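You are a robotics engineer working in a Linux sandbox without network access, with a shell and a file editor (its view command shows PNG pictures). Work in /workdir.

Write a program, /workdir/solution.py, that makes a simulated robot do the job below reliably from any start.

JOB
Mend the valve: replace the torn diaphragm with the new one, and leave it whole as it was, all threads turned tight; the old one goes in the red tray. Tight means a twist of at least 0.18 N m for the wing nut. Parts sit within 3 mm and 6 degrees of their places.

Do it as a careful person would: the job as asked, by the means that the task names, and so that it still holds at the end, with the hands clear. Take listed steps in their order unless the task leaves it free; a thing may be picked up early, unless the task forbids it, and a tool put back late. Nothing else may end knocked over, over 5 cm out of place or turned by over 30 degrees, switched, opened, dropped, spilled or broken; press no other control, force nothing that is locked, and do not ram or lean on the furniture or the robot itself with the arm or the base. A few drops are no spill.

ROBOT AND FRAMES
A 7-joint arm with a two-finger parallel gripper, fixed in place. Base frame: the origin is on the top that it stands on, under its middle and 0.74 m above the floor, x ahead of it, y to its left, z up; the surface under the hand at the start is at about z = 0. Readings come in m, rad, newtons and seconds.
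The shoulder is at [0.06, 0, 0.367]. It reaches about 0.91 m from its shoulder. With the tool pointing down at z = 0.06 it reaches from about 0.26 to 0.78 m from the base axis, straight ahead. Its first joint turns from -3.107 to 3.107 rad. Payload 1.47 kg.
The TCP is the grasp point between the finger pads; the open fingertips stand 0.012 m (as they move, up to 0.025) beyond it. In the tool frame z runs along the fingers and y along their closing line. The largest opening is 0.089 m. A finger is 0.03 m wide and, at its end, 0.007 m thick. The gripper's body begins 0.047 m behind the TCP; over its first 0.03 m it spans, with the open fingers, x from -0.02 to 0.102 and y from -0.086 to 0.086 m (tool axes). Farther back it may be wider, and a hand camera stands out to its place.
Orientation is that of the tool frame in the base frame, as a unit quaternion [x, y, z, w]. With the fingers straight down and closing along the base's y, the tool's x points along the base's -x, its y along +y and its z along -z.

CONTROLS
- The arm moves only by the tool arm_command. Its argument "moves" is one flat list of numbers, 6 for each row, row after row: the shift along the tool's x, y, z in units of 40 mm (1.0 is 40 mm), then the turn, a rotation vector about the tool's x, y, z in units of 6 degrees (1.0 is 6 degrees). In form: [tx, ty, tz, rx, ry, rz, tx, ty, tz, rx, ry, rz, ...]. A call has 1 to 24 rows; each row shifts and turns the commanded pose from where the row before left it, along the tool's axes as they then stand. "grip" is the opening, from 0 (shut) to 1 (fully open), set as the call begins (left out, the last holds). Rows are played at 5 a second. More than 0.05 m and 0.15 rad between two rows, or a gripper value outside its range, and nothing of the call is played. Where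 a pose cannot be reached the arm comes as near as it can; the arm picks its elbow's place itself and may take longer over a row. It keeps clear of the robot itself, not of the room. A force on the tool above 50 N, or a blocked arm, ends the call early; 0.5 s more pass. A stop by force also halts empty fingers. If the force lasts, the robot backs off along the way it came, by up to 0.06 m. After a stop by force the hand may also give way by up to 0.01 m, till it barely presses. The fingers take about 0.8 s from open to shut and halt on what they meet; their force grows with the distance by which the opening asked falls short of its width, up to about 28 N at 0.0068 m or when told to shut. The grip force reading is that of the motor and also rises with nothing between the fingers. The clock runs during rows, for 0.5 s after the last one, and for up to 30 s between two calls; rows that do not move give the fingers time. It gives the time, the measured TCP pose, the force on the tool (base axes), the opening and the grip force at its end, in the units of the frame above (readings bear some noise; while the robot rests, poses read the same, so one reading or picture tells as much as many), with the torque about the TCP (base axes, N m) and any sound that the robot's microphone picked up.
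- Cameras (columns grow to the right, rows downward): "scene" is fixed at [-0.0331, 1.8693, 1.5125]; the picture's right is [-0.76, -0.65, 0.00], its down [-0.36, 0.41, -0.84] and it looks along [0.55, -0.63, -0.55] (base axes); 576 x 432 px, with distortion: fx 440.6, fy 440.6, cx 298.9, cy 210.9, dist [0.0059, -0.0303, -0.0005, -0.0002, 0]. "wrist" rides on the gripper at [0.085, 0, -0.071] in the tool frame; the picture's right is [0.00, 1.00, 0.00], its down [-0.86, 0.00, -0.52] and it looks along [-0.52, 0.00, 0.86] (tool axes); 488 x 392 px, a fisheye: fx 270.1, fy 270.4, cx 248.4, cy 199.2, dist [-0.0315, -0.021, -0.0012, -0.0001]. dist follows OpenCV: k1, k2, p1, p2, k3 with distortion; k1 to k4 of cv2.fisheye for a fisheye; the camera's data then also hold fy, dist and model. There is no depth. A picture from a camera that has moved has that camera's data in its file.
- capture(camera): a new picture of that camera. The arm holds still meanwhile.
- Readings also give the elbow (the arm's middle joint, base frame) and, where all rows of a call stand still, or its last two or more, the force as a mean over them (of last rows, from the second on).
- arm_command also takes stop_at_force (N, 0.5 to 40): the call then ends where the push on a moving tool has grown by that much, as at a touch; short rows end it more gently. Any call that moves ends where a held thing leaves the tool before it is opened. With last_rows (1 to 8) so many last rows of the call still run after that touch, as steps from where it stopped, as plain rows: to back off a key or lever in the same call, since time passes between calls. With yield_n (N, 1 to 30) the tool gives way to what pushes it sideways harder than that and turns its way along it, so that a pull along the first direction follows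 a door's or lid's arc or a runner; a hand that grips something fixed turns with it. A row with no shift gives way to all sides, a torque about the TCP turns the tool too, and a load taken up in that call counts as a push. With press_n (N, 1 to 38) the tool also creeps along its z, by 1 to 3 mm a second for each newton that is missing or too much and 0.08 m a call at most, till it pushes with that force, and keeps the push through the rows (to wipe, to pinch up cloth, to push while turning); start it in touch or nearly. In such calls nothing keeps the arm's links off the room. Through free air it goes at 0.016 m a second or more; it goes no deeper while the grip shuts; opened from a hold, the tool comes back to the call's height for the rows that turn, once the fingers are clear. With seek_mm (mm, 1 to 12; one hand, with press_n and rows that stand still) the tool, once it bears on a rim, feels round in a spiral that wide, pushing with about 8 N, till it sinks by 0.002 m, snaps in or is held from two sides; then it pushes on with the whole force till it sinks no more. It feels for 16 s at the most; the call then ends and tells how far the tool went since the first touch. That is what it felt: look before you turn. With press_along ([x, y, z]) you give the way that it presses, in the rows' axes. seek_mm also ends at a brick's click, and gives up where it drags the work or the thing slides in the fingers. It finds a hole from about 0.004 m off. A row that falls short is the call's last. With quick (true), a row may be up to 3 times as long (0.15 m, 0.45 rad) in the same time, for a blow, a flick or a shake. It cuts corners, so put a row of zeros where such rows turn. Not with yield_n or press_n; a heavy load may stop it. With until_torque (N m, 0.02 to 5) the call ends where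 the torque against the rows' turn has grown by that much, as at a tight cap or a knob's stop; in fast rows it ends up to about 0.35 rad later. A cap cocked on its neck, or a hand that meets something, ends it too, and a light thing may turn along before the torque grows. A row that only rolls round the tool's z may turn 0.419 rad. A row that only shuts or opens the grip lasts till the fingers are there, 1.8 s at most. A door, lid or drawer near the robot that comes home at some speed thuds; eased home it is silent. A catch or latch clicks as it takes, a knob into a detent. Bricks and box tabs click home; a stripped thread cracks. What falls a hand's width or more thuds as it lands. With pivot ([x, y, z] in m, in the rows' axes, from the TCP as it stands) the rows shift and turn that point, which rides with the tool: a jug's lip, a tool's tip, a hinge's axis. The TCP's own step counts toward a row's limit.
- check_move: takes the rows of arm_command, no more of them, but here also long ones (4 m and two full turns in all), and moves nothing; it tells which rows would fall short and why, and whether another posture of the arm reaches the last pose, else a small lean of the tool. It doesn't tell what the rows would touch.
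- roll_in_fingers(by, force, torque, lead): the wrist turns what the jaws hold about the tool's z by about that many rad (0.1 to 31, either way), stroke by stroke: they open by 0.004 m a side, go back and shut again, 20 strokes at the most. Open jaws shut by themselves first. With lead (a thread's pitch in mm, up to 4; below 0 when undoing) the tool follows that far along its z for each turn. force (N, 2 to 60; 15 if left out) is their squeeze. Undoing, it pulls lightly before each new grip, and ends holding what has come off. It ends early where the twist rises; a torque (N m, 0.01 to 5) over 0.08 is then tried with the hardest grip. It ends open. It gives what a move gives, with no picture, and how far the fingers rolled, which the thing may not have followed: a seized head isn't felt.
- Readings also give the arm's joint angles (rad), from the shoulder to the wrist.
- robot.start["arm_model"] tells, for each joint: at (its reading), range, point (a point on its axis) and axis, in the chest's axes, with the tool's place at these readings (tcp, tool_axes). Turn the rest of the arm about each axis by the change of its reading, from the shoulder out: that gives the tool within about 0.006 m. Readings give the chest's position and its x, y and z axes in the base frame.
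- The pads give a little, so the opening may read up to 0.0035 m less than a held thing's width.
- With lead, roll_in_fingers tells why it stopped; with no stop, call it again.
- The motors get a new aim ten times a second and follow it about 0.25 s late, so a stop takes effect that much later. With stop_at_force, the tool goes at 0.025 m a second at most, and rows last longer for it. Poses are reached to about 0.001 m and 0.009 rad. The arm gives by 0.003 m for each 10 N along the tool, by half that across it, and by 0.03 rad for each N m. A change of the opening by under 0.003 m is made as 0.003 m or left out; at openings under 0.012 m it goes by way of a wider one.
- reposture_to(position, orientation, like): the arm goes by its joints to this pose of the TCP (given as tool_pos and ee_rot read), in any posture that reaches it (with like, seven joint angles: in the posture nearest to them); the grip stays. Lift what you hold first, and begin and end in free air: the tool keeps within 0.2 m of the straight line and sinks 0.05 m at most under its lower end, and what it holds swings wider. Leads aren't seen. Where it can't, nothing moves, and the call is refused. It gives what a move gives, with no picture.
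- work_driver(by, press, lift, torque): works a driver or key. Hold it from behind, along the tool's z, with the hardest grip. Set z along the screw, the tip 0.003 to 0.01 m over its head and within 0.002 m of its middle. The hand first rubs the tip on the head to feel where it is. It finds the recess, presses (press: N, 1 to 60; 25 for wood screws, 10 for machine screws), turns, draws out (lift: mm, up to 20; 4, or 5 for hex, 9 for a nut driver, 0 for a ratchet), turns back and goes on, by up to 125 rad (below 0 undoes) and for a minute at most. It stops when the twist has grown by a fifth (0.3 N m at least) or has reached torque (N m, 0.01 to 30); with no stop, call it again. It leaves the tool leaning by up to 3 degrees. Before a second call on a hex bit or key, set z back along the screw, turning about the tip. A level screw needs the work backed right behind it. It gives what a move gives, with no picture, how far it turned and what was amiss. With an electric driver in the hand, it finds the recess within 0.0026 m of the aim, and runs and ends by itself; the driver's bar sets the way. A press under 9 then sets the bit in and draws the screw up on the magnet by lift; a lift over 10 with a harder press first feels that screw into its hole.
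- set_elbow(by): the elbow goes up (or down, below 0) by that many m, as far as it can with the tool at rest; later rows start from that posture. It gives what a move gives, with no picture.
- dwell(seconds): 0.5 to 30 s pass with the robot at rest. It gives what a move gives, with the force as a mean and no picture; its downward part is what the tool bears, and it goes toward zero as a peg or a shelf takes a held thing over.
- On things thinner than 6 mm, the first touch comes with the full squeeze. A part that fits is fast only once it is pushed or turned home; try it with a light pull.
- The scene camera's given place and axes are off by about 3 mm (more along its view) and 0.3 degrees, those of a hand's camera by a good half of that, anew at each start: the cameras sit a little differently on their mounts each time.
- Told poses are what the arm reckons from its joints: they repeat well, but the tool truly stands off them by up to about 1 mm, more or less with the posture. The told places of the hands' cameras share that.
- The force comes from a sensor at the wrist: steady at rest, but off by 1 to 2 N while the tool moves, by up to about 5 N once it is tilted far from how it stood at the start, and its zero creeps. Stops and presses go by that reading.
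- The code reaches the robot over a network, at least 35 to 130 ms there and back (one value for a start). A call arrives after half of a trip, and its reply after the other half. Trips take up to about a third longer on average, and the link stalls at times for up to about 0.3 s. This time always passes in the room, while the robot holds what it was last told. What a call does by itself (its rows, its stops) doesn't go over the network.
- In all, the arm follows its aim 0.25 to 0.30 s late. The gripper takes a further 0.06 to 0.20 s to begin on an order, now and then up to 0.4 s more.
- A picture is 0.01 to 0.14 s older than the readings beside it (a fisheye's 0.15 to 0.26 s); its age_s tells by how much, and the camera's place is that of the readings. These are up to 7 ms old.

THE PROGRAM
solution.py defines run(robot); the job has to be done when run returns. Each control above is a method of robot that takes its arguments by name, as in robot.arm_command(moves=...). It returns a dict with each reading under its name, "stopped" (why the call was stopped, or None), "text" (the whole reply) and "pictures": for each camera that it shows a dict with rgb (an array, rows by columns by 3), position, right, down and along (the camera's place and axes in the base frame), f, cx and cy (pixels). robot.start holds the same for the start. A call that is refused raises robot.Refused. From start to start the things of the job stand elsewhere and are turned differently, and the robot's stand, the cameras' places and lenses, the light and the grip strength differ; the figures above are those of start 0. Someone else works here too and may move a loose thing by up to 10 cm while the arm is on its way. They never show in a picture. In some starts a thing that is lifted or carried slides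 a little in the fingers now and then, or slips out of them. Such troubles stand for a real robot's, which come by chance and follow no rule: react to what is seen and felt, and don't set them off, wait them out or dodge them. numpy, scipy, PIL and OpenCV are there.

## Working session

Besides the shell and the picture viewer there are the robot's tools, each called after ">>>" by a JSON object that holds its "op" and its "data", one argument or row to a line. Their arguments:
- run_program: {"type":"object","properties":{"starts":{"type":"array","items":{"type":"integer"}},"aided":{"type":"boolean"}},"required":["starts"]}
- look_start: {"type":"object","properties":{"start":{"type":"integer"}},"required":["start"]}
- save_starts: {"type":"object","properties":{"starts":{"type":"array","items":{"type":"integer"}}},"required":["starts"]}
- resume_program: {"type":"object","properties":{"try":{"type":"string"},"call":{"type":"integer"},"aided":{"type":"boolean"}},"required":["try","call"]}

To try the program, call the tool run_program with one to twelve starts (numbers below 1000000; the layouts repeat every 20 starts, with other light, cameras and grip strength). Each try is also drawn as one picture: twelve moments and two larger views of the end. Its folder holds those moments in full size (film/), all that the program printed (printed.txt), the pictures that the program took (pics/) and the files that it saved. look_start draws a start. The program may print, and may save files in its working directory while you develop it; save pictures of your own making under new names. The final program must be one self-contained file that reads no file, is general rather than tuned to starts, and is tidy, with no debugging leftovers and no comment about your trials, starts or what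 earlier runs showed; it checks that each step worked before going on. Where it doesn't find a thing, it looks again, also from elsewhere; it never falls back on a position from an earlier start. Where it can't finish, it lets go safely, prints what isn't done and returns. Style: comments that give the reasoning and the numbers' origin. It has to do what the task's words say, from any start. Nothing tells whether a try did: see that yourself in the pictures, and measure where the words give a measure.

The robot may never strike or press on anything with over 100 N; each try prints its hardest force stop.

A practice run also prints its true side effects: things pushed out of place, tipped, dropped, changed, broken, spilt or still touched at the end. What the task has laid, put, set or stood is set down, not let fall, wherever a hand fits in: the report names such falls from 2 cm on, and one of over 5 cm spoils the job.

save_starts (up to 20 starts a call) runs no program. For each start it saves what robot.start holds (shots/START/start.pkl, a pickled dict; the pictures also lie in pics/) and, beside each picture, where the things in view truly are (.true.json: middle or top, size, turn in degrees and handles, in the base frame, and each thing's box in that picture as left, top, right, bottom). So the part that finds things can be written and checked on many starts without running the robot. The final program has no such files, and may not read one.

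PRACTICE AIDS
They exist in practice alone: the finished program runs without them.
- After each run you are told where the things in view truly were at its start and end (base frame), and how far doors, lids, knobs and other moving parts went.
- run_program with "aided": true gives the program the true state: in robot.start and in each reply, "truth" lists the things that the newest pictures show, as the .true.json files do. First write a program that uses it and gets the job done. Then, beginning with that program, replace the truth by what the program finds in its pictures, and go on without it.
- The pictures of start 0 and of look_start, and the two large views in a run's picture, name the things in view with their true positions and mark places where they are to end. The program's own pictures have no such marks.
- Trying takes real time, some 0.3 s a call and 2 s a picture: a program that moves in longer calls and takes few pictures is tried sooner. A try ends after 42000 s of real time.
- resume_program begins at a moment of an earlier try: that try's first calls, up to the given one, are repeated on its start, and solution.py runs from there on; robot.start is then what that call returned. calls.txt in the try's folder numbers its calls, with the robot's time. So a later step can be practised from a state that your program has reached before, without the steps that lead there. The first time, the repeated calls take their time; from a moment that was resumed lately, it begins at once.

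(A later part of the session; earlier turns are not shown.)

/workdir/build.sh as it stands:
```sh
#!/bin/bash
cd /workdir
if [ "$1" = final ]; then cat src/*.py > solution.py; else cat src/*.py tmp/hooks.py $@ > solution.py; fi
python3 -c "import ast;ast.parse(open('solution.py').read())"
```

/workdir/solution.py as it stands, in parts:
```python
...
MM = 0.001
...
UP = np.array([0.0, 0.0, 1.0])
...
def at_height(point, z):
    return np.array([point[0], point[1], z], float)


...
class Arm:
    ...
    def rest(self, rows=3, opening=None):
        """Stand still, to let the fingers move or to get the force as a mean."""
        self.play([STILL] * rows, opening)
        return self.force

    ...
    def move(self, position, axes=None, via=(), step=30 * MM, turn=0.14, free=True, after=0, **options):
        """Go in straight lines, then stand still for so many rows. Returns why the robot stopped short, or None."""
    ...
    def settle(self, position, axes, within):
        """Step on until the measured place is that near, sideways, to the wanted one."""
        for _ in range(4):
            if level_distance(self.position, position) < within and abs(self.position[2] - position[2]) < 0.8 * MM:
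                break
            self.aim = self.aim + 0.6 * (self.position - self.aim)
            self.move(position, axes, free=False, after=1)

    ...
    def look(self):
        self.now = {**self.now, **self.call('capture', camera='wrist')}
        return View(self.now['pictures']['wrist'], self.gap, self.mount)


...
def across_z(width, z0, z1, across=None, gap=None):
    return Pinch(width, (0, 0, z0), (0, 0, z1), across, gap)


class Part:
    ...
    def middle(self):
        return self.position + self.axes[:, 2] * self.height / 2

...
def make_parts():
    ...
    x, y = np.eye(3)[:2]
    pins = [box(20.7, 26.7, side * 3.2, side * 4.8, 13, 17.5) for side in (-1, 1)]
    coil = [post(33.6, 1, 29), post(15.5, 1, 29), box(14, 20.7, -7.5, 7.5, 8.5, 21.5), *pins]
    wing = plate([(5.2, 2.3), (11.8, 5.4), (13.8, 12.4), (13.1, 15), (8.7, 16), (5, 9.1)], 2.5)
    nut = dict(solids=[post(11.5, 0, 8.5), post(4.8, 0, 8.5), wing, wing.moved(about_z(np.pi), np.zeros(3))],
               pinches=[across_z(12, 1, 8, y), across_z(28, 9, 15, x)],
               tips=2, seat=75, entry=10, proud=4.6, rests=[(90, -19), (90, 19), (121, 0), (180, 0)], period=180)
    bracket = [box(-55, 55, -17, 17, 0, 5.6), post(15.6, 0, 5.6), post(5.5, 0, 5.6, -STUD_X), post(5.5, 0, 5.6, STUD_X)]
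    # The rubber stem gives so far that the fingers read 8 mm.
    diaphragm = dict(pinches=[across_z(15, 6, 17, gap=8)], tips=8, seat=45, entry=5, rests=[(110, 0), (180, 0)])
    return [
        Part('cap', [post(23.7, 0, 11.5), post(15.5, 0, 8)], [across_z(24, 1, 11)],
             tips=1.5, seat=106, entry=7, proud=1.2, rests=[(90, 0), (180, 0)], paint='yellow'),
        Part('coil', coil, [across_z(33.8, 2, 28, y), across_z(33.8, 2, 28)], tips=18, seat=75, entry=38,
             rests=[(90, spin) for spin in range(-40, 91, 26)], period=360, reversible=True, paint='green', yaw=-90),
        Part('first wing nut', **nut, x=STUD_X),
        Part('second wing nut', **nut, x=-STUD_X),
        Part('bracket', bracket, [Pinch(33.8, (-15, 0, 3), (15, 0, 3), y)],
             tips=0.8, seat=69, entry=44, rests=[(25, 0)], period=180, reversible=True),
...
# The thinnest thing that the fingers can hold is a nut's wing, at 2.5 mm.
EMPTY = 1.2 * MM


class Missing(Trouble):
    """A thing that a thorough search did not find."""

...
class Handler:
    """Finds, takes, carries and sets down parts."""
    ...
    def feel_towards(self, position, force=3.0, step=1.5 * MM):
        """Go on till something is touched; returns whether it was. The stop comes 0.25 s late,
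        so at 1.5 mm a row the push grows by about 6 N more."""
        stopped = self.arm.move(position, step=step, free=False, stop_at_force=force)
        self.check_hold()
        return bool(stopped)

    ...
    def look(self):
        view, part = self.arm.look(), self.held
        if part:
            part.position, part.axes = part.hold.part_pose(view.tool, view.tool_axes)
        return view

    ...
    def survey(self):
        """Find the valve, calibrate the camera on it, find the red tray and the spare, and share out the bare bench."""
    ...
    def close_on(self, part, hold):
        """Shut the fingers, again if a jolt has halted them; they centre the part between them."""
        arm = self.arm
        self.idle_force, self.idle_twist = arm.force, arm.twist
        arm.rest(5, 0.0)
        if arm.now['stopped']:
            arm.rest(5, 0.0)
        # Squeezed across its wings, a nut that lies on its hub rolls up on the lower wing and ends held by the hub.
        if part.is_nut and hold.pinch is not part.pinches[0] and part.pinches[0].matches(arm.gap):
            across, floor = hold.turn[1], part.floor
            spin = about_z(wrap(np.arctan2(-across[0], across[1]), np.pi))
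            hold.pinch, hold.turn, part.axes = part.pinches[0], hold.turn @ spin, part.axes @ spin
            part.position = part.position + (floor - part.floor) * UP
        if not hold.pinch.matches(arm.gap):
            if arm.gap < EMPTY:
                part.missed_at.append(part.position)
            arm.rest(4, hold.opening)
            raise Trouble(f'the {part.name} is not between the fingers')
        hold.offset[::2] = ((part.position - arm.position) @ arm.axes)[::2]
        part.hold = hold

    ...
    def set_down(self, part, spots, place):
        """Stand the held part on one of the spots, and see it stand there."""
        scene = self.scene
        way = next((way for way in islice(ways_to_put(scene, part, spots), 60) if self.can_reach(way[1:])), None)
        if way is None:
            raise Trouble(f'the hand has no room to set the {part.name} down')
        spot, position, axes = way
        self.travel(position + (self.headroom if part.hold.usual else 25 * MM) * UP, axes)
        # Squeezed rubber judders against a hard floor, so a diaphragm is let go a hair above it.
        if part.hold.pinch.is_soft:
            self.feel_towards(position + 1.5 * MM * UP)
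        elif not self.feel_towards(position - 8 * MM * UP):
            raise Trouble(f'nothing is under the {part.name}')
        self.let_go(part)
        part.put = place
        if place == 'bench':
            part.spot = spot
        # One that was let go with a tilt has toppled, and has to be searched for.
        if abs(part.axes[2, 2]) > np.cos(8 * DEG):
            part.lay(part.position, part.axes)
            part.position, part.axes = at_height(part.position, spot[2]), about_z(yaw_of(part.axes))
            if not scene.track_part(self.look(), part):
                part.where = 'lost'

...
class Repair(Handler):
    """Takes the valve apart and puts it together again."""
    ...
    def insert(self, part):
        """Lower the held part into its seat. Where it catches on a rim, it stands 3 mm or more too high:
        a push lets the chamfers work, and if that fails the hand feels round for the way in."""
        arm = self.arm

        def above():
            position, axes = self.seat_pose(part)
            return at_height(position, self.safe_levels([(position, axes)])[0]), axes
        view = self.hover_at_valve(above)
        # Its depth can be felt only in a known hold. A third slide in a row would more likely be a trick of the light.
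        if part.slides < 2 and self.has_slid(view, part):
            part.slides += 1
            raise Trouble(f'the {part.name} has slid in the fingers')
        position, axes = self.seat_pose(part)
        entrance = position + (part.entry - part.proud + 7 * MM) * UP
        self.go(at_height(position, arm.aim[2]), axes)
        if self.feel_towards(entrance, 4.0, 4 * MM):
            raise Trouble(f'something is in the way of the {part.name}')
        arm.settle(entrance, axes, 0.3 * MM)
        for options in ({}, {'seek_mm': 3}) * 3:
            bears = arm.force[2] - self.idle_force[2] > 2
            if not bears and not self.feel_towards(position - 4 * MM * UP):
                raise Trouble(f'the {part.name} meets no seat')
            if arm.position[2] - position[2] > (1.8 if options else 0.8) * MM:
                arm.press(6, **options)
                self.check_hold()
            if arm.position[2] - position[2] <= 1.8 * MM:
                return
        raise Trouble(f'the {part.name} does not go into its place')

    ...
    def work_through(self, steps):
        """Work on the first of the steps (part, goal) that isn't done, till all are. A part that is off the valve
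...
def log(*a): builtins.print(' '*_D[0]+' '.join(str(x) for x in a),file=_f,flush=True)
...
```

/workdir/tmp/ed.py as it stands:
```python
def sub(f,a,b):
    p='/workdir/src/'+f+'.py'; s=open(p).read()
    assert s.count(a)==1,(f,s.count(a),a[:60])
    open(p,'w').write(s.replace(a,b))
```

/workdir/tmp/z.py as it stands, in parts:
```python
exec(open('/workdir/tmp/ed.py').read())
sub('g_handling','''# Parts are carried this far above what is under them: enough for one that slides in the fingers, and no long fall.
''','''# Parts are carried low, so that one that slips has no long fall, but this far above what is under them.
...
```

```bash
cd /workdir && python3 - <<'EOF'
exec(open('/workdir/tmp/ed.py').read())
sub('g_handling', '''EMPTY = 1.2 * MM
''', '''EMPTY = 1.2 * MM
# Squeezed rubber judders against a hard floor, in jolts that can pass 100 N. So a diaphragm is raised
# this far in a loose grip before the fingers shut, and is let go from this height: half its seat's depth.
OFF_FLOOR = 2.5 * MM
''')
sub('g_handling', '''        self.idle_force, self.idle_twist = arm.force, arm.twist
        arm.rest(5, 0.0)
''', '''        self.idle_force, self.idle_twist = arm.force, arm.twist
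        if hold.pinch.is_soft:
            arm.rest(3, hold.pinch.width - MM)
            start = arm.position
            arm.move(at_height(arm.aim, start[2] + OFF_FLOOR + 0.5 * MM), free=False, after=1)
            part.position = part.position + arm.position - start
        arm.rest(5, 0.0)
''')
sub('g_handling', '''        # Squeezed rubber judders against a hard floor, so a diaphragm is let go a hair above it.
        if part.hold.pinch.is_soft:
            self.feel_towards(position + 1.5 * MM * UP)
''', '''        if part.hold.pinch.is_soft:
            self.feel_towards(position + OFF_FLOOR * UP)
''')
sub('h_job', '''        arm.settle(entrance, axes, 0.3 * MM)
''', '''        arm.settle(entrance, axes, 0.3 * MM)
        if part.hold.pinch.is_soft and not self.feel_towards(position + OFF_FLOOR * UP):
            return
''')
EOF
cat > tmp/x_dia.py <<'EOF'


# ---- experiment: both diaphragms in and out of the seat, again and again
def _held(self,part):
    self.look(); ts=[t for t in self.arm.now.get('truth') or [] if part.name in t['name']]
    log('HELD',part.name,'true-est z',['%.1f tilt %s'%((t['centre'][2]-part.middle[2])*1000,t['tilt']) for t in ts],'gap %.1f'%(self.arm.gap*1000))
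_lf=Handler.lift
def _lf2(self,part):
    _lf(self,part)
    if 'diaph' in part.name: self.arm.rest(2); _held(self,part)
Handler.lift=_lf2
def _lab(self):
    *outer,torn,spare=self.scene.parts.values(); self.survey()
    self.work_through([(p,'bench') for p in outer]+[(torn,'bench')])
    spare.where='lost'
    for k in range(7):
        for part in (spare,torn):
            self.work_through([(part,'valve')]); self.work_through([(part,'bench')])
Repair.mend=_lab
Repair.unfinished=lambda self:[]
EOF
./build.sh tmp/x_dia.py
```

```text
(no output)
```

>>> {"op": "run_program", "data": {
  "starts": [119,113,114,118],
  "aided": true
}}

```text
start 119: the program ran to its end; ended at 2261 s after 1192 calls; force stops 2, the hardest at 50 N; side effects: none; picture: runs/038_start119/film.png
truly, at the start (base frame, m): fill valve body middle [0.497, -0.223, 0.043], turned 178.0 degrees; new diaphragm middle [0.334, -0.11, 0.013], turned -172.0 degrees; valve bonnet middle [0.497, -0.223, 0.079], turned 178.0 degrees; clamp bracket middle [0.497, -0.223, 0.072], turned 178.0 degrees; solenoid coil middle [0.497, -0.218, 0.09], turned 178.0 degrees; wing nut middle [0.54, -0.224, 0.083], turned 178.0 degrees; wing nut middle [0.454, -0.222, 0.083], turned 178.0 degrees; coil cap middle [0.497, -0.223, 0.112], turned 178.0 degrees; scrap top [0.29, -0.265, 0.004], turned 180.0 degrees; white spares tray middle [0.334, -0.11, 0.006], turned -172.0 degrees
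truly, at the end (base frame, m): fill valve body middle [0.497, -0.223, 0.043], turned 178.0 degrees; new diaphragm middle [0.472, 0.16, 0.009], turned 133.0 degrees; valve plunger middle [0.604, -0.02, 0.015], turned -92.0 degrees; valve bonnet middle [0.604, -0.096, 0.034], turned -100.0 degrees; clamp bracket middle [0.499, -0.031, 0.003], turned 176.0 degrees; solenoid coil middle [0.376, 0.027, 0.015], turned -80.0 degrees; wing nut middle [0.586, 0.053, 0.008], turned 167.0 degrees; wing nut middle [0.492, 0.088, 0.008], turned 173.0 degrees; coil cap middle [0.42, 0.108, 0.006], turned -73.0 degrees; torn diaphragm middle [0.559, 0.124, 0.009], turned -9.0 degrees; scrap top [0.29, -0.265, 0.004], turned 180.0 degrees
Setback: the new diaphragm has slipped out of the fingers.
Setback: the torn diaphragm does not go into its place.
Setback: the torn diaphragm has slipped out of the fingers.
Setback: the torn diaphragm lay out of the fingers' reach.
Setback: the torn diaphragm has slipped out of the fingers.
The valve is mended.

start 113: the program ran to its end; ended at 1640 s after 983 calls; force stops 0; side effects: none; picture: runs/038_start113/film.png
truly, at the start (base frame, m): fill valve body middle [0.532, -0.25, 0.043], turned -155.0 degrees; new diaphragm middle [0.323, -0.145, 0.013], turned -148.0 degrees; valve bonnet middle [0.532, -0.25, 0.079], turned -155.0 degrees; clamp bracket middle [0.532, -0.25, 0.072], turned -155.0 degrees; solenoid coil middle [0.53, -0.245, 0.09], turned -155.0 degrees; wing nut middle [0.571, -0.231, 0.083], turned -155.0 degrees; wing nut middle [0.493, -0.268, 0.083], turned -155.0 degrees; coil cap middle [0.532, -0.25, 0.112], turned -155.0 degrees; scrap top [0.29, -0.315, 0.004], turned 180.0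 degrees; white spares tray middle [0.323, -0.145, 0.006], turned -148.0 degrees
truly, at the end (base frame, m): fill valve body middle [0.531, -0.249, 0.043], turned -155.0 degrees; new diaphragm middle [0.457, 0.129, 0.009], turned 175.0 degrees; valve plunger middle [0.601, -0.032, 0.015], turned -108.0 degrees; valve bonnet middle [0.608, -0.104, 0.034], turned -101.0 degrees; clamp bracket middle [0.495, -0.064, 0.003], turned 172.0 degrees; solenoid coil middle [0.572, 0.043, 0.015], turned -85.0 degrees; wing nut middle [0.483, 0.056, 0.008], turned 169.0 degrees; wing nut middle [0.383, -0.02, 0.008], turned 158.0 degrees; coil cap middle [0.408, 0.052, 0.006], turned -82.0 degrees; torn diaphragm middle [0.527, 0.116, 0.009], turned -77.0 degrees; scrap top [0.29, -0.315, 0.004], turned 180.0 degrees
Setback: the new diaphragm is not where it was.
The valve is mended.

start 114: the program ran to its end; ended at 1789 s after 1059 calls; force stops 1, the hardest at 50 N; side effects: none; picture: runs/038_start114/film.png
truly, at the start (base frame, m): fill valve body middle [0.357, -0.155, 0.043], turned 130.0 degrees; new diaphragm middle [0.177, -0.127, 0.013], turned 165.0 degrees; valve bonnet middle [0.357, -0.155, 0.079], turned 130.0 degrees; clamp bracket middle [0.357, -0.155, 0.072], turned 130.0 degrees; solenoid coil middle [0.361, -0.152, 0.09], turned 130.0 degrees; wing nut middle [0.384, -0.188, 0.083], turned 130.0 degrees; wing nut middle [0.329, -0.122, 0.083], turned 130.0 degrees; coil cap middle [0.357, -0.155, 0.112], turned 130.0 degrees; grey work tray middle [0.649, -0.21, 0.008], turned -180.0 degrees; white spares tray middle [0.177, -0.127, 0.006], turned 165.0 degrees
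truly, at the end (base frame, m): fill valve body middle [0.356, -0.155, 0.043], turned 130.0 degrees; new diaphragm middle [0.596, 0.089, 0.009], turned -148.0 degrees; valve plunger middle [0.492, -0.104, 0.015], turned 77.0 degrees; valve bonnet middle [0.44, 0.124, 0.034], turned 108.0 degrees; clamp bracket middle [0.465, 0.0, 0.003], turned -180.0 degrees; solenoid coil middle [0.357, 0.074, 0.015], turned 104.0 degrees; wing nut middle [0.523, 0.104, 0.008], turned 174.0 degrees; wing nut middle [0.583, 0.012, 0.008], turned 163.0 degrees; coil cap middle [0.369, 0.16, 0.006], turned 117.0 degrees; torn diaphragm middle [0.36, -0.004, 0.009], turned 67.0 degrees; scrap top [0.14, -0.265, 0.004], turned 180.0 degrees; white spares tray middle [0.177, -0.127, 0.006], turned 165.0 degrees
Setback: the new diaphragm does not go into its place.
Setback: the new diaphragm does not go into its place.
The valve is mended.

start 118: the program ran to its end; ended at 2149 s after 1167 calls; force stops 0; side effects: none; picture: runs/038_start118/film.png
truly, at the start (base frame, m): fill valve body middle [0.362, -0.141, 0.043], turned -166.0 degrees; new diaphragm middle [0.188, -0.149, 0.013], turned -162.0 degrees; valve bonnet middle [0.362, -0.141, 0.079], turned -166.0 degrees; clamp bracket middle [0.362, -0.141, 0.072], turned -166.0 degrees; solenoid coil middle [0.361, -0.136, 0.09], turned -166.0 degrees; wing nut middle [0.404, -0.13, 0.083], turned -166.0 degrees; wing nut middle [0.32, -0.151, 0.083], turned -166.0 degrees; coil cap middle [0.362, -0.141, 0.112], turned -166.0 degrees; scrap top [0.14, -0.315, 0.004], turned 180.0 degrees; red tray middle [0.14, -0.315, 0.013], turned 180.0 degrees; white spares tray middle [0.188, -0.149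, 0.006], turned -162.0 degrees; valve leaflet middle [0.417, -0.537, 0.133], turned -180.0 degrees
truly, at the end (base frame, m): fill valve body middle [0.361, -0.14, 0.043], turned -166.0 degrees; new diaphragm middle [0.488, -0.204, 0.009], turned 87.0 degrees; valve plunger middle [0.605, -0.048, 0.015], turned -95.0 degrees; valve bonnet middle [0.445, 0.105, 0.034], turned -75.0 degrees; clamp bracket middle [0.5, -0.012, 0.003], turned 178.0 degrees; solenoid coil middle [0.372, 0.035, 0.015], turned -83.0 degrees; wing nut middle [0.526, 0.104, 0.008], turned 174.0 degrees; coil cap middle [0.597, 0.056, 0.006], turned -84.0 degrees; torn diaphragm middle [0.597, 0.132, 0.009], turned -99.0 degrees; scrap top [0.14, -0.315, 0.004], turned 180.0 degrees
Setback: the new diaphragm does not go into its place.
Setback: the new diaphragm does not go into its place.
Setback: the torn diaphragm has moved.
Setback: the torn diaphragm does not go into its place.
The valve is mended.
```

```bash
cd /workdir && ./build.sh; for s in 119 113 114 118; do echo == $s; grep HELD runs/038_start$s/log.txt | sed -E "s/ *HELD (...).*\[(.*)\] gap.*/\1 \2/; s/ tilt /\//; s/'//g" | tr '\n' ';'; echo; done; for s in 114 118 119; do echo == $s; grep -E -B11 "does not go into its place \|" runs/038_start$s/log.txt | grep -E "HELD|press|X |50 N|close_on" | cut -c1-175; done
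```

```text
== 119
tor -1.2/0;new -1.5/0;new 0.0/1;tor -1.8/0;tor -1.2/2;new -1.2/1;new -2.1/0;new -0.7/0;tor -3.7/0;tor -4.1/1;tor -2.3/0;new 0.0/0;new -1.3/0;tor -2.6/1;tor -3.6/1;new -2.1/1;new -2.9/1;tor -2.7/1;tor -0.1/112;tor -1.5/0;tor -4.0/0;new -3.2/0;new 0.6/0;tor -1.4/1;tor -1.3/1;new -1.9/0;new -1.7/0;tor -3.3/0;tor -1.0/112;tor -1.6/0;tor -2.8/0;new -0.9/1;new -1.9/0;tor -3.4/0;tor -2.3/0;
== 113
tor -0.1/0;new 0.3/0;new -1.9/0;tor -1.8/1;tor -2.5/0;new -1.5/0;new -1.0/0;tor -1.7/0;tor -2.5/0;new -2.1/0;new -2.1/0;tor -3.0/0;tor -3.1/1;new -1.2/0;new -1.8/0;tor -1.9/0;tor -2.5/1;new -2.2/0;new -2.6/0;tor -1.9/0;tor -2.6/1;new -1.9/1;new -2.1/0;tor -0.9/0;tor -2.6/1;new -2.3/0;new -2.6/1;tor -1.8/0;tor -2.7/0;
== 114
tor -0.8/0;new -0.8/2;new 1.0/1;new -0.4/0;tor -1.8/0;tor -2.1/0;new -1.1/1;new -0.3/1;tor -1.8/0;tor -1.9/0;new -0.6/0;new -3.4/0;tor -1.7/0;tor -1.5/0;new -2.7/0;new -1.9/1;new -1.8/1;tor -1.5/0;tor -2.5/0;new -2.0/1;new -1.8/1;tor -2.2/0;tor -1.9/0;new -2.8/1;new -2.9/0;tor -2.1/0;tor -2.7/0;new -3.3/0;new -2.2/0;new -2.5/0;tor -3.1/0;tor -2.5/0;
== 118
tor -1.6/0;new -0.9/2;new -1.5/0;new -1.6/0;tor -1.1/0;tor -2.3/0;new -2.5/0;new -2.3/0;tor -0.3/0;tor -1.1/0;new -2.9/0;new -2.1/0;new -3.0/0;tor -1.1/0;tor -2.8/1;new -1.9/0;new -0.4/1;new -0.9/1;new -1.4/1;tor -1.5/0;tor -1.6/1;new -2.2/0;new 0.1/0;tor -1.7/0;tor -2.1/0;new -1.7/1;new -1.8/0;tor -3.5/0;tor -2.4/1;tor -1.5/1;new -2.0/1;new -1.9/0;tor -2.3/0;tor -2.0/0;
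== 114
 c614 p83 press() ->  p [ 355.7 -154.7   81.8] yaw 40 lean 0 F [-1.9  0.8  6.6] Mz 0.02 gap 7.2 
 c615 p83 press() ->  p [ 353.8 -154.7   81.9] yaw 40 lean 0 F [0.7 0.6 1.5] Mz 0.02 gap 7.2 
 c616 p83 press() ->  p [ 353.9 -154.7   81.9] yaw 40 lean 0 F [-0.7  1.2  6.4] Mz 0.01 gap 7.2 
 c617 p83 press() ->  p [ 352.6 -153.2   81.7] yaw 45 lean 2 F [-0.2  0.2  1.3] Mz 0.01 gap 7.6 
 c618 p83 press() ->  p [ 352.7 -153.2   81.7] yaw 45 lean 2 F [-1.4  1.2  6.6] Mz 0.00 gap 7.6 
 c619 p83 press() ->  p [ 353.6 -153.2   81.7] yaw 46 lean 2 F [ 0.  -0.3  0.8] Mz 0.01 gap 7.2 
 c619 X insert(new diaphragm:hand) the new diaphragm does not go into its place | p [ 353.6 -153.2   81.7] yaw 46 lean 2 F [ 0.  -0.3  0.8] Mz 0.01 gap 7.2 q [-0.7  0.2  0.2  
c619 X fit(new diaphragm:hand) the new diaphragm does not go into its place | p [ 353.6 -153.2   81.7] yaw 46 lean 2 F [ 0.  -0.3  0.8] Mz 0.01 gap 7.2 q [-0.7  0.2  0.2  2.7 
 HELD new diaphragm true-est z ['-3.3 tilt 0'] gap 8.0
 c944 p136 press() ->  p [ 356.1 -154.6   84.2] yaw 40 lean 0 F [-2.4  0.8  7.3] Mz 0.02 gap 8.0 
 c945 p136 press() ->  p [ 357.7 -156.3   83.1] yaw 42 lean -1 F [-0.8  0.2  6.1] Mz 0.01 gap 8.0 
 c946 p136 press() ->  p [ 357.7 -156.3   83.1] yaw 41 lean -1 F [-1.   0.   6.1] Mz 0.02 gap 8.0 
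 c947 p136 press() ->  p [ 358.9 -155.6   83.2] yaw 41 lean -2 F [-0.3 -0.4  0.7] Mz 0.01 gap 8.0 
 c948 p136 press() ->  p [ 358.8 -155.5   83. ] yaw 41 lean -2 F [-3.3  0.8  9.5] Mz 0.03 gap 8.0 
 c949 p136 press() ->  p [ 355.  -154.8   84.4] yaw 39 lean -2 F [ 1.5  1.  -0.8] Mz 0.02 gap 8.0 
 c949 X insert(new diaphragm:hand) the new diaphragm does not go into its place | p [ 355.  -154.8   84.4] yaw 39 lean -2 F [ 1.5  1.  -0.8] Mz 0.02 gap 8.0 q [-0.8  0.2  0.2 
c949 X fit(new diaphragm:hand) the new diaphragm does not go into its place | p [ 355.  -154.8   84.4] yaw 39 lean -2 F [ 1.5  1.  -0.8] Mz 0.02 gap 8.0 q [-0.8  0.2  0.2  2.7
== 118
 HELD new diaphragm true-est z ['-2.9 tilt 0'] gap 7.7
 c534 p67 press() ->  p [ 361.3 -139.    81.8] yaw -76 lean -0 F [-2.1  0.7  7.3] Mz -0.01 gap 7.7 
 c535 p67 press() ->  p [ 359.1 -141.3   81.8] yaw -74 lean -0 F [-0.1 -0.2  0.4] Mz -0.01 gap 7.7 
 c536 p67 press() ->  p [ 359.3 -141.3   81.8] yaw -75 lean -0 F [-2.   1.4  7.6] Mz -0.03 gap 7.7 
 c537 p67 press() ->  p [ 362.7 -139.4   81.2] yaw -70 lean 1 F [ 2.1 -0.7  4.1] Mz -0.03 gap 7.7 
 c538 p67 press() ->  p [ 362.7 -139.4   81.1] yaw -70 lean 1 F [-0.2 -1.3  7.8] Mz -0.01 gap 7.7 
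 c539 p67 press() ->  p [ 362.3 -140.4   81. ] yaw -69 lean -0 F [-0.2  0.5  0.8] Mz -0.01 gap 7.7 
 c539 X insert(new diaphragm:hand) the new diaphragm does not go into its place | p [ 362.3 -140.4   81. ] yaw -69 lean -0 F [-0.2  0.5  0.8] Mz -0.01 gap 7.7 q [-0.1  0.2 -0.
c539 X fit(new diaphragm:hand) the new diaphragm does not go into its place | p [ 362.3 -140.4   81. ] yaw -69 lean -0 F [-0.2  0.5  0.8] Mz -0.01 gap 7.7 q [-0.1  0.2 -0.2  2
 c668 p88 press() ->  p [ 362.5 -139.5   80.5] yaw -76 lean -0 F [-3.2  0.5 10.2] Mz 0.01 gap 7.9 
 c669 p88 press() ->  p [ 361.3 -139.5   80.2] yaw -78 lean 1 F [ 0.  -0.4  0.9] Mz 0.00 gap 7.9 
 c670 p88 press() ->  p [ 361.4 -139.5   80.1] yaw -78 lean 1 F [-3.6  0.7 10.8] Mz 0.03 gap 7.9 
 c671 p88 press() ->  p [ 360.2 -141.6   79.9] yaw -77 lean 0 F [-0.9  1.1  3.4] Mz -0.01 gap 7.9 
 c672 p88 press() ->  p [ 360.3 -141.6   79.9] yaw -77 lean 0 F [-2.2  1.6  7.7] Mz -0.02 gap 7.9 
 c673 p88 press() ->  p [ 360.7 -139.8   80. ] yaw -76 lean 1 F [-0.2 -0.3  0.8] Mz 0.00 gap 7.9 
 c673 X insert(new diaphragm:hand) the new diaphragm does not go into its place | p [ 360.7 -139.8   80. ] yaw -76 lean 1 F [-0.2 -0.3  0.8] Mz 0.00 gap 7.9 q [-0.   0.2 -0.3 
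c673 X fit(new diaphragm:hand) the new diaphragm does not go into its place | p [ 360.7 -139.8   80. ] yaw -76 lean 1 F [-0.2 -0.3  0.8] Mz 0.00 gap 7.9 q [-0.   0.2 -0.3  2.7
 HELD torn diaphragm true-est z ['-3.5 tilt 0'] gap 7.7
 c1003 p146 press() ->  p [ 362.1 -140.    81.9] yaw -76 lean 0 F [-2.1  0.6  6.6] Mz -0.01 gap 7.7 
 c1004 p146 press() ->  p [ 360.2 -141.9   82.1] yaw -74 lean 1 F [-0.2  1.1  6.5] Mz -0.01 gap 7.7 
 c1005 p146 press() ->  p [ 360.2 -141.9   82.1] yaw -74 lean 1 F [0.  1.1 6.2] Mz -0.01 gap 7.7 
 c1006 p146 press() ->  p [ 360.3 -140.1   81.5] yaw -73 lean 1 F [ 0.2 -0.5  1.3] Mz -0.01 gap 7.7 
 c1007 p146 press() ->  p [ 360.4 -140.2   81.6] yaw -73 lean 1 F [-1.7  0.6  6.6] Mz 0.01 gap 7.7 
 c1008 p146 press() ->  p [ 357.6 -141.1   81.5] yaw -71 lean 2 F [ 0.1 -0.5  1.4] Mz -0.01 gap 7.7 
 c1008 X insert(torn diaphragm:hand) the torn diaphragm does not go into its place | p [ 357.6 -141.1   81.5] yaw -71 lean 2 F [ 0.1 -0.5  1.4] Mz -0.01 gap 7.7 q [-0.3  0.2 -
c1008 X fit(torn diaphragm:hand) the torn diaphragm does not go into its place | p [ 357.6 -141.1   81.5] yaw -71 lean 2 F [ 0.1 -0.5  1.4] Mz -0.01 gap 7.7 q [-0.3  0.2 -0.1 
== 119
 c488 p60 close_on(torn diaphragm:lost) ->  p [562.7 113.2  36.9] yaw 14 lean 0 F [ 0.4 -0.3  1.6] Mz -0.01 gap 7.7 
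 HELD torn diaphragm true-est z ['-3.7 tilt 0'] gap 7.7
 c504 p62 press() ->  p [ 497.4 -224.    81.8] yaw -92 lean -0 F [-4.3  2.2  9.3] Mz -0.04 gap 7.7 
 c505 p62 press() ->  p [ 493.9 -223.3   82.1] yaw -87 lean 1 F [-1.4  0.5  6.7] Mz 0.00 gap 7.7 
 c506 p62 press() ->  p [ 493.9 -223.3   82.1] yaw -88 lean 1 F [-1.1  0.   6.4] Mz 0.00 gap 7.7 
 c507 p62 press() ->  p [ 492.5 -223.1   81.5] yaw -85 lean 2 F [-2.5  3.7  8.4] Mz -0.02 gap 7.7 
 c508 p62 press() ->  p [ 492.6 -223.1   81.4] yaw -85 lean 2 F [-1.9  3.1  6.4] Mz -0.02 gap 7.7 
 c509 p62 press() ->  p [ 496.3 -223.2   81.4] yaw -81 lean 3 F [0.6 8.8 5.5] Mz 0.04 gap 7.7 
 c509 X insert(torn diaphragm:hand) the torn diaphragm does not go into its place | p [ 496.3 -223.2   81.4] yaw -81 lean 3 F [0.6 8.8 5.5] Mz 0.04 gap 7.7 q [-0.1  0.5 -0.3  
c509 X fit(torn diaphragm:hand) the torn diaphragm does not go into its place | p [ 496.3 -223.2   81.4] yaw -81 lean 3 F [0.6 8.8 5.5] Mz 0.04 gap 7.7 q [-0.1  0.5 -0.3  2.2 
```

```bash
cd /workdir && for s in 119 114; do echo == $s; grep -B4 -A2 "50 N" runs/038_start$s/log.txt | cut -c1-175; done; for s in 113 114; do grep -E "insert\(" runs/038_start$s/log.txt | sed -E 's/.*insert\((...).*p \[ *[-0-9.]+ +[-0-9.]+ +([-0-9.]+) *\].*F \[ *[-0-9.]+ +[-0-9.]+ +([-0-9.]+) *\].*/\1 \2 F\3/' | tr '\n' ';'; echo; done
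```

```text
== 119
 c388 p42 close_on(torn diaphragm:valve) ->  p [ 497.1 -222.2   79.7] yaw -91 lean 0 F [-0.4 -0.1  0. ] Mz -0.02 gap 8.0 
 c390 p42 lift(torn diaphragm:valve) ->  p [ 497.2 -222.2   91.4] yaw -91 lean 0 F [-0.5 -0.2 -0.1] Mz -0.03 gap 8.0 
 HELD torn diaphragm true-est z ['-1.2 tilt 2'] gap 8.0
794s c392 > set_down(torn diaphragm:hand, bench)
 ! c396 804.4 stopped in row 8: the force on the tool passed its limit at 50 N (the readings are from after the stop); the commanded pose is now the measured one 
 ! c397 805.1 stopped in row 1: the force on the tool passed its limit at 50 N (the readings are from after the stop); the commanded pose is now the measured one 
 c399 p43 let_go(torn diaphragm:hand) ->  p [559.2 123.9  75.1] yaw 14 lean 0 F [-0.5  0.   0.1] Mz -0.02 gap 37.2 
 part p44 torn diaphragm True [  2.9 -11.1] 0.0 agree 0.63 TRUE-est [-0.6  0.1 -0. ] tilt 0/0 yaw -21
== 114
600s c285 > pick_up(new diaphragm:loose)
 part p29 new diaphragm True [-0.4 -0.2] 0.0 agree 0.65 TRUE-est [ 1.1 -0.9  0.4] tilt 0/0 yaw 165
 hold pinch 0 offset [12.5 -0.  30.4] opening 35 righting -28
 c291 p29 approach(new diaphragm:lost) ->  p [ 178.3 -128.3   36.4] yaw -45 lean -28 F [ 0.3  0.1 -0.1] Mz 0.03 gap 34.8 
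 ! c292 643.3 stopped in row 1: the force on the tool passed its limit at 50 N (the readings are from after the stop); the commanded pose is now the measured one 
 c294 p29 close_on(new diaphragm:lost) ->  p [ 178.3 -127.8   40.5] yaw -45 lean -28 F [ 0.4  0.2 -0.2] Mz 0.04 gap 8.4 
 c296 p29 lift(new diaphragm:lost) ->  p [ 182.8 -131.8   51.4] yaw -45 lean -28 F [ 0.5  0.1 -0.3] Mz 0.04 gap 8.4 
new 80.4 F0.7;tor 79.8 F0.9;new 79.9 F0.4;tor 79.7 F0.5;new 79.9 F1.;tor 80.6 F0.7;new 79.5 F0.6;tor 80.9 F0.4;new 81.9 F0.5;tor 80.9 F0.4;new 80.2 F0.9;tor 80.8 F0.1;new 80.1 F1.3;tor 79.8 F0.5;
new 80.7 F0.4;tor 80.6 F0.4;new 79.7 F0.5;tor 80.2 F0.4;new 80.2 F0.5;tor 80.4 F0.6;new 81.7 F0.8;new 80.1 F0.5;tor 80. F0.4;new 80.9 F0.4;tor 79.9 F0.3;new 80. F0.4;tor 81.4 F0.7;new 84.4 F-0.8;new 79.8 F1.8;tor 82.3 F0.5;
```

```bash
cd /workdir && cp tmp/src_v6/*.py src/ && python3 - <<'EOF'
exec(open('/workdir/tmp/ed.py').read())
sub('d_parts', '''    # The rubber stem gives so far that the fingers read 8 mm.
    diaphragm = dict(pinches=[across_z(15, 6, 17, gap=8)], tips=8, seat=45, entry=5, rests=[(110, 0), (180, 0)])
''', '''    # The rubber stem gives so far that the fingers read 8 mm. It is taken by its hollow part, above z = 10:
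    # squeezed lower down, it judders against what it stands on, in jolts that can pass 100 N.
    diaphragm = dict(pinches=[across_z(15, 6, 17, gap=8)], tips=11.5, seat=45, entry=5, rests=[(110, 0), (180, 0)])
''')
EOF
diff -r src tmp/src_v6; ./build.sh tmp/x_dia.py
```

```text
diff -r src/d_parts.py tmp/src_v6/d_parts.py
114,116c114,115
<     # The rubber stem gives so far that the fingers read 8 mm. It is taken by its hollow part, above z = 10:
<     # squeezed lower down, it judders against what it stands on, in jolts that can pass 100 N.
<     diaphragm = dict(pinches=[across_z(15, 6, 17, gap=8)], tips=11.5, seat=45, entry=5, rests=[(110, 0), (180, 0)])
---
>     # The rubber stem gives so far that the fingers read 8 mm.
>     diaphragm = dict(pinches=[across_z(15, 6, 17, gap=8)], tips=8, seat=45, entry=5, rests=[(110, 0), (180, 0)])
```

>>> {"op": "run_program", "data": {
  "starts": [119,113,114,108],
  "aided": true
}}

```text
start 119: the program ran to its end; ended at 1545 s after 913 calls; force stops 0; side effects: none; picture: runs/039_start119/film.png
truly, at the start (base frame, m): fill valve body middle [0.497, -0.223, 0.043], turned 178.0 degrees; new diaphragm middle [0.334, -0.11, 0.013], turned -172.0 degrees; valve bonnet middle [0.497, -0.223, 0.079], turned 178.0 degrees; clamp bracket middle [0.497, -0.223, 0.072], turned 178.0 degrees; solenoid coil middle [0.497, -0.218, 0.09], turned 178.0 degrees; wing nut middle [0.54, -0.224, 0.083], turned 178.0 degrees; wing nut middle [0.454, -0.222, 0.083], turned 178.0 degrees; coil cap middle [0.497, -0.223, 0.112], turned 178.0 degrees; scrap top [0.29, -0.265, 0.004], turned 180.0 degrees; white spares tray middle [0.334, -0.11, 0.006], turned -172.0 degrees
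truly, at the end (base frame, m): fill valve body middle [0.497, -0.223, 0.043], turned 179.0 degrees; new diaphragm middle [0.472, 0.16, 0.009], turned -136.0 degrees; valve plunger middle [0.605, -0.02, 0.015], turned -92.0 degrees; valve bonnet middle [0.604, -0.096, 0.034], turned -104.0 degrees; clamp bracket middle [0.5, -0.032, 0.003], turned 176.0 degrees; solenoid coil middle [0.376, 0.027, 0.015], turned -85.0 degrees; wing nut middle [0.586, 0.052, 0.008], turned 167.0 degrees; wing nut middle [0.491, 0.088, 0.008], turned 173.0 degrees; coil cap middle [0.42, 0.108, 0.006], turned -73.0 degrees; torn diaphragm middle [0.556, 0.124, 0.009], turned -99.0 degrees; scrap top [0.29, -0.265, 0.004], turned 180.0 degrees
The valve is mended.

start 113: the program ran to its end; ended at 1547 s after 911 calls; force stops 0; side effects: none; picture: runs/039_start113/film.png
truly, at the start (base frame, m): fill valve body middle [0.532, -0.25, 0.043], turned -155.0 degrees; new diaphragm middle [0.323, -0.145, 0.013], turned -148.0 degrees; valve bonnet middle [0.532, -0.25, 0.079], turned -155.0 degrees; clamp bracket middle [0.532, -0.25, 0.072], turned -155.0 degrees; solenoid coil middle [0.53, -0.245, 0.09], turned -155.0 degrees; wing nut middle [0.571, -0.231, 0.083], turned -155.0 degrees; wing nut middle [0.493, -0.268, 0.083], turned -155.0 degrees; coil cap middle [0.532, -0.25, 0.112], turned -155.0 degrees; scrap top [0.29, -0.315, 0.004], turned 180.0 degrees; white spares tray middle [0.323, -0.145, 0.006], turned -148.0 degrees
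truly, at the end (base frame, m): fill valve body middle [0.531, -0.249, 0.043], turned -154.0 degrees; new diaphragm middle [0.445, 0.12, 0.009], turned -178.0 degrees; valve plunger middle [0.601, -0.033, 0.015], turned -108.0 degrees; valve bonnet middle [0.608, -0.104, 0.034], turned -101.0 degrees; clamp bracket middle [0.496, -0.064, 0.003], turned 172.0 degrees; solenoid coil middle [0.572, 0.044, 0.015], turned -85.0 degrees; wing nut middle [0.483, 0.055, 0.008], turned 169.0 degrees; wing nut middle [0.384, -0.02, 0.008], turned 158.0 degrees; coil cap middle [0.409, 0.052, 0.006], turned -81.0 degrees; torn diaphragm middle [0.521, 0.12, 0.009], turned -98.0 degrees; scrap top [0.29, -0.315, 0.004], turned 180.0 degrees
Setback: the new diaphragm is not where it was.
The valve is mended.

start 114: the program ran to its end; ended at 1650 s after 950 calls; force stops 0; side effects: none; picture: runs/039_start114/film.png
truly, at the start (base frame, m): fill valve body middle [0.357, -0.155, 0.043], turned 130.0 degrees; new diaphragm middle [0.177, -0.127, 0.013], turned 165.0 degrees; valve bonnet middle [0.357, -0.155, 0.079], turned 130.0 degrees; clamp bracket middle [0.357, -0.155, 0.072], turned 130.0 degrees; solenoid coil middle [0.361, -0.152, 0.09], turned 130.0 degrees; wing nut middle [0.384, -0.188, 0.083], turned 130.0 degrees; wing nut middle [0.329, -0.122, 0.083], turned 130.0 degrees; coil cap middle [0.357, -0.155, 0.112], turned 130.0 degrees; grey work tray middle [0.649, -0.21, 0.008], turned -180.0 degrees; white spares tray middle [0.177, -0.127, 0.006], turned 165.0 degrees
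truly, at the end (base frame, m): fill valve body middle [0.356, -0.155, 0.043], turned 130.0 degrees; new diaphragm middle [0.36, -0.004, 0.009], turned -158.0 degrees; valve plunger middle [0.492, -0.103, 0.015], turned 77.0 degrees; valve bonnet middle [0.44, 0.125, 0.034], turned 108.0 degrees; clamp bracket middle [0.465, 0.0, 0.003], turned 180.0 degrees; solenoid coil middle [0.358, 0.073, 0.015], turned 104.0 degrees; wing nut middle [0.524, 0.104, 0.008], turned -167.0 degrees; wing nut middle [0.584, 0.013, 0.008], turned 163.0 degrees; coil cap middle [0.369, 0.161, 0.006], turned -141.0 degrees; torn diaphragm middle [0.505, 0.176, 0.009], turned 89.0 degrees
Setback: the cap has slipped out of the fingers.
Setback: the second wing nut has slipped out of the fingers.
The valve is mended.

start 108: the program ran to its end; ended at 1910 s after 1006 calls; force stops 0; side effects: none; picture: runs/039_start108/film.png
truly, at the start (base frame, m): fill valve body middle [0.497, -0.133, 0.043], turned 165.0 degrees; new diaphragm middle [0.328, -0.172, 0.013], turned 164.0 degrees; valve bonnet middle [0.497, -0.133, 0.079], turned 165.0 degrees; clamp bracket middle [0.497, -0.133, 0.072], turned 165.0 degrees; solenoid coil middle [0.498, -0.128, 0.09], turned 165.0 degrees; wing nut middle [0.539, -0.144, 0.083], turned 165.0 degrees; wing nut middle [0.456, -0.121, 0.083], turned 165.0 degrees; coil cap middle [0.497, -0.133, 0.112], turned 165.0 degrees; scrap top [0.29, -0.315, 0.004], turned 180.0 degrees; white spares tray middle [0.328, -0.172, 0.006], turned 164.0 degrees; red tray middle [0.29, -0.315, 0.013], turned 180.0 degrees; valve leaflet middle [0.549, -0.533, 0.133], turned 178.0 degrees
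truly, at the end (base frame, m): fill valve body middle [0.496, -0.132, 0.043], turned 165.0 degrees; new diaphragm middle [0.361, -0.075, 0.009], turned -112.0 degrees; valve plunger middle [0.605, 0.053, 0.015], turned -84.0 degrees; valve bonnet middle [0.373, 0.092, 0.034], turned -73.0 degrees; clamp bracket middle [0.498, 0.057, 0.003], turned -172.0 degrees; solenoid coil middle [0.372, -0.004, 0.015], turned -91.0 degrees; wing nut middle [0.599, 0.117, 0.008], turned 174.0 degrees; wing nut middle [0.592, -0.008, 0.008], turned 161.0 degrees; coil cap middle [0.429, 0.145, 0.006], turned -68.0 degrees; torn diaphragm middle [0.144, -0.342, 0.009], turned 66.0 degrees; scrap top [0.29, -0.315, 0.004], turned 180.0 degrees; red tray middle [0.29, -0.315, 0.013], turned 180.0 degrees; white spares tray middle [0.328, -0.172, 0.006], turned 164.0 degrees
Setback: the torn diaphragm is not where it was.
Setback: the torn diaphragm has slipped out of the fingers.
Setback: the torn diaphragm lay out of the fingers' reach.
Setback: the torn diaphragm lay out of the fingers' reach.
The valve is mended.
```

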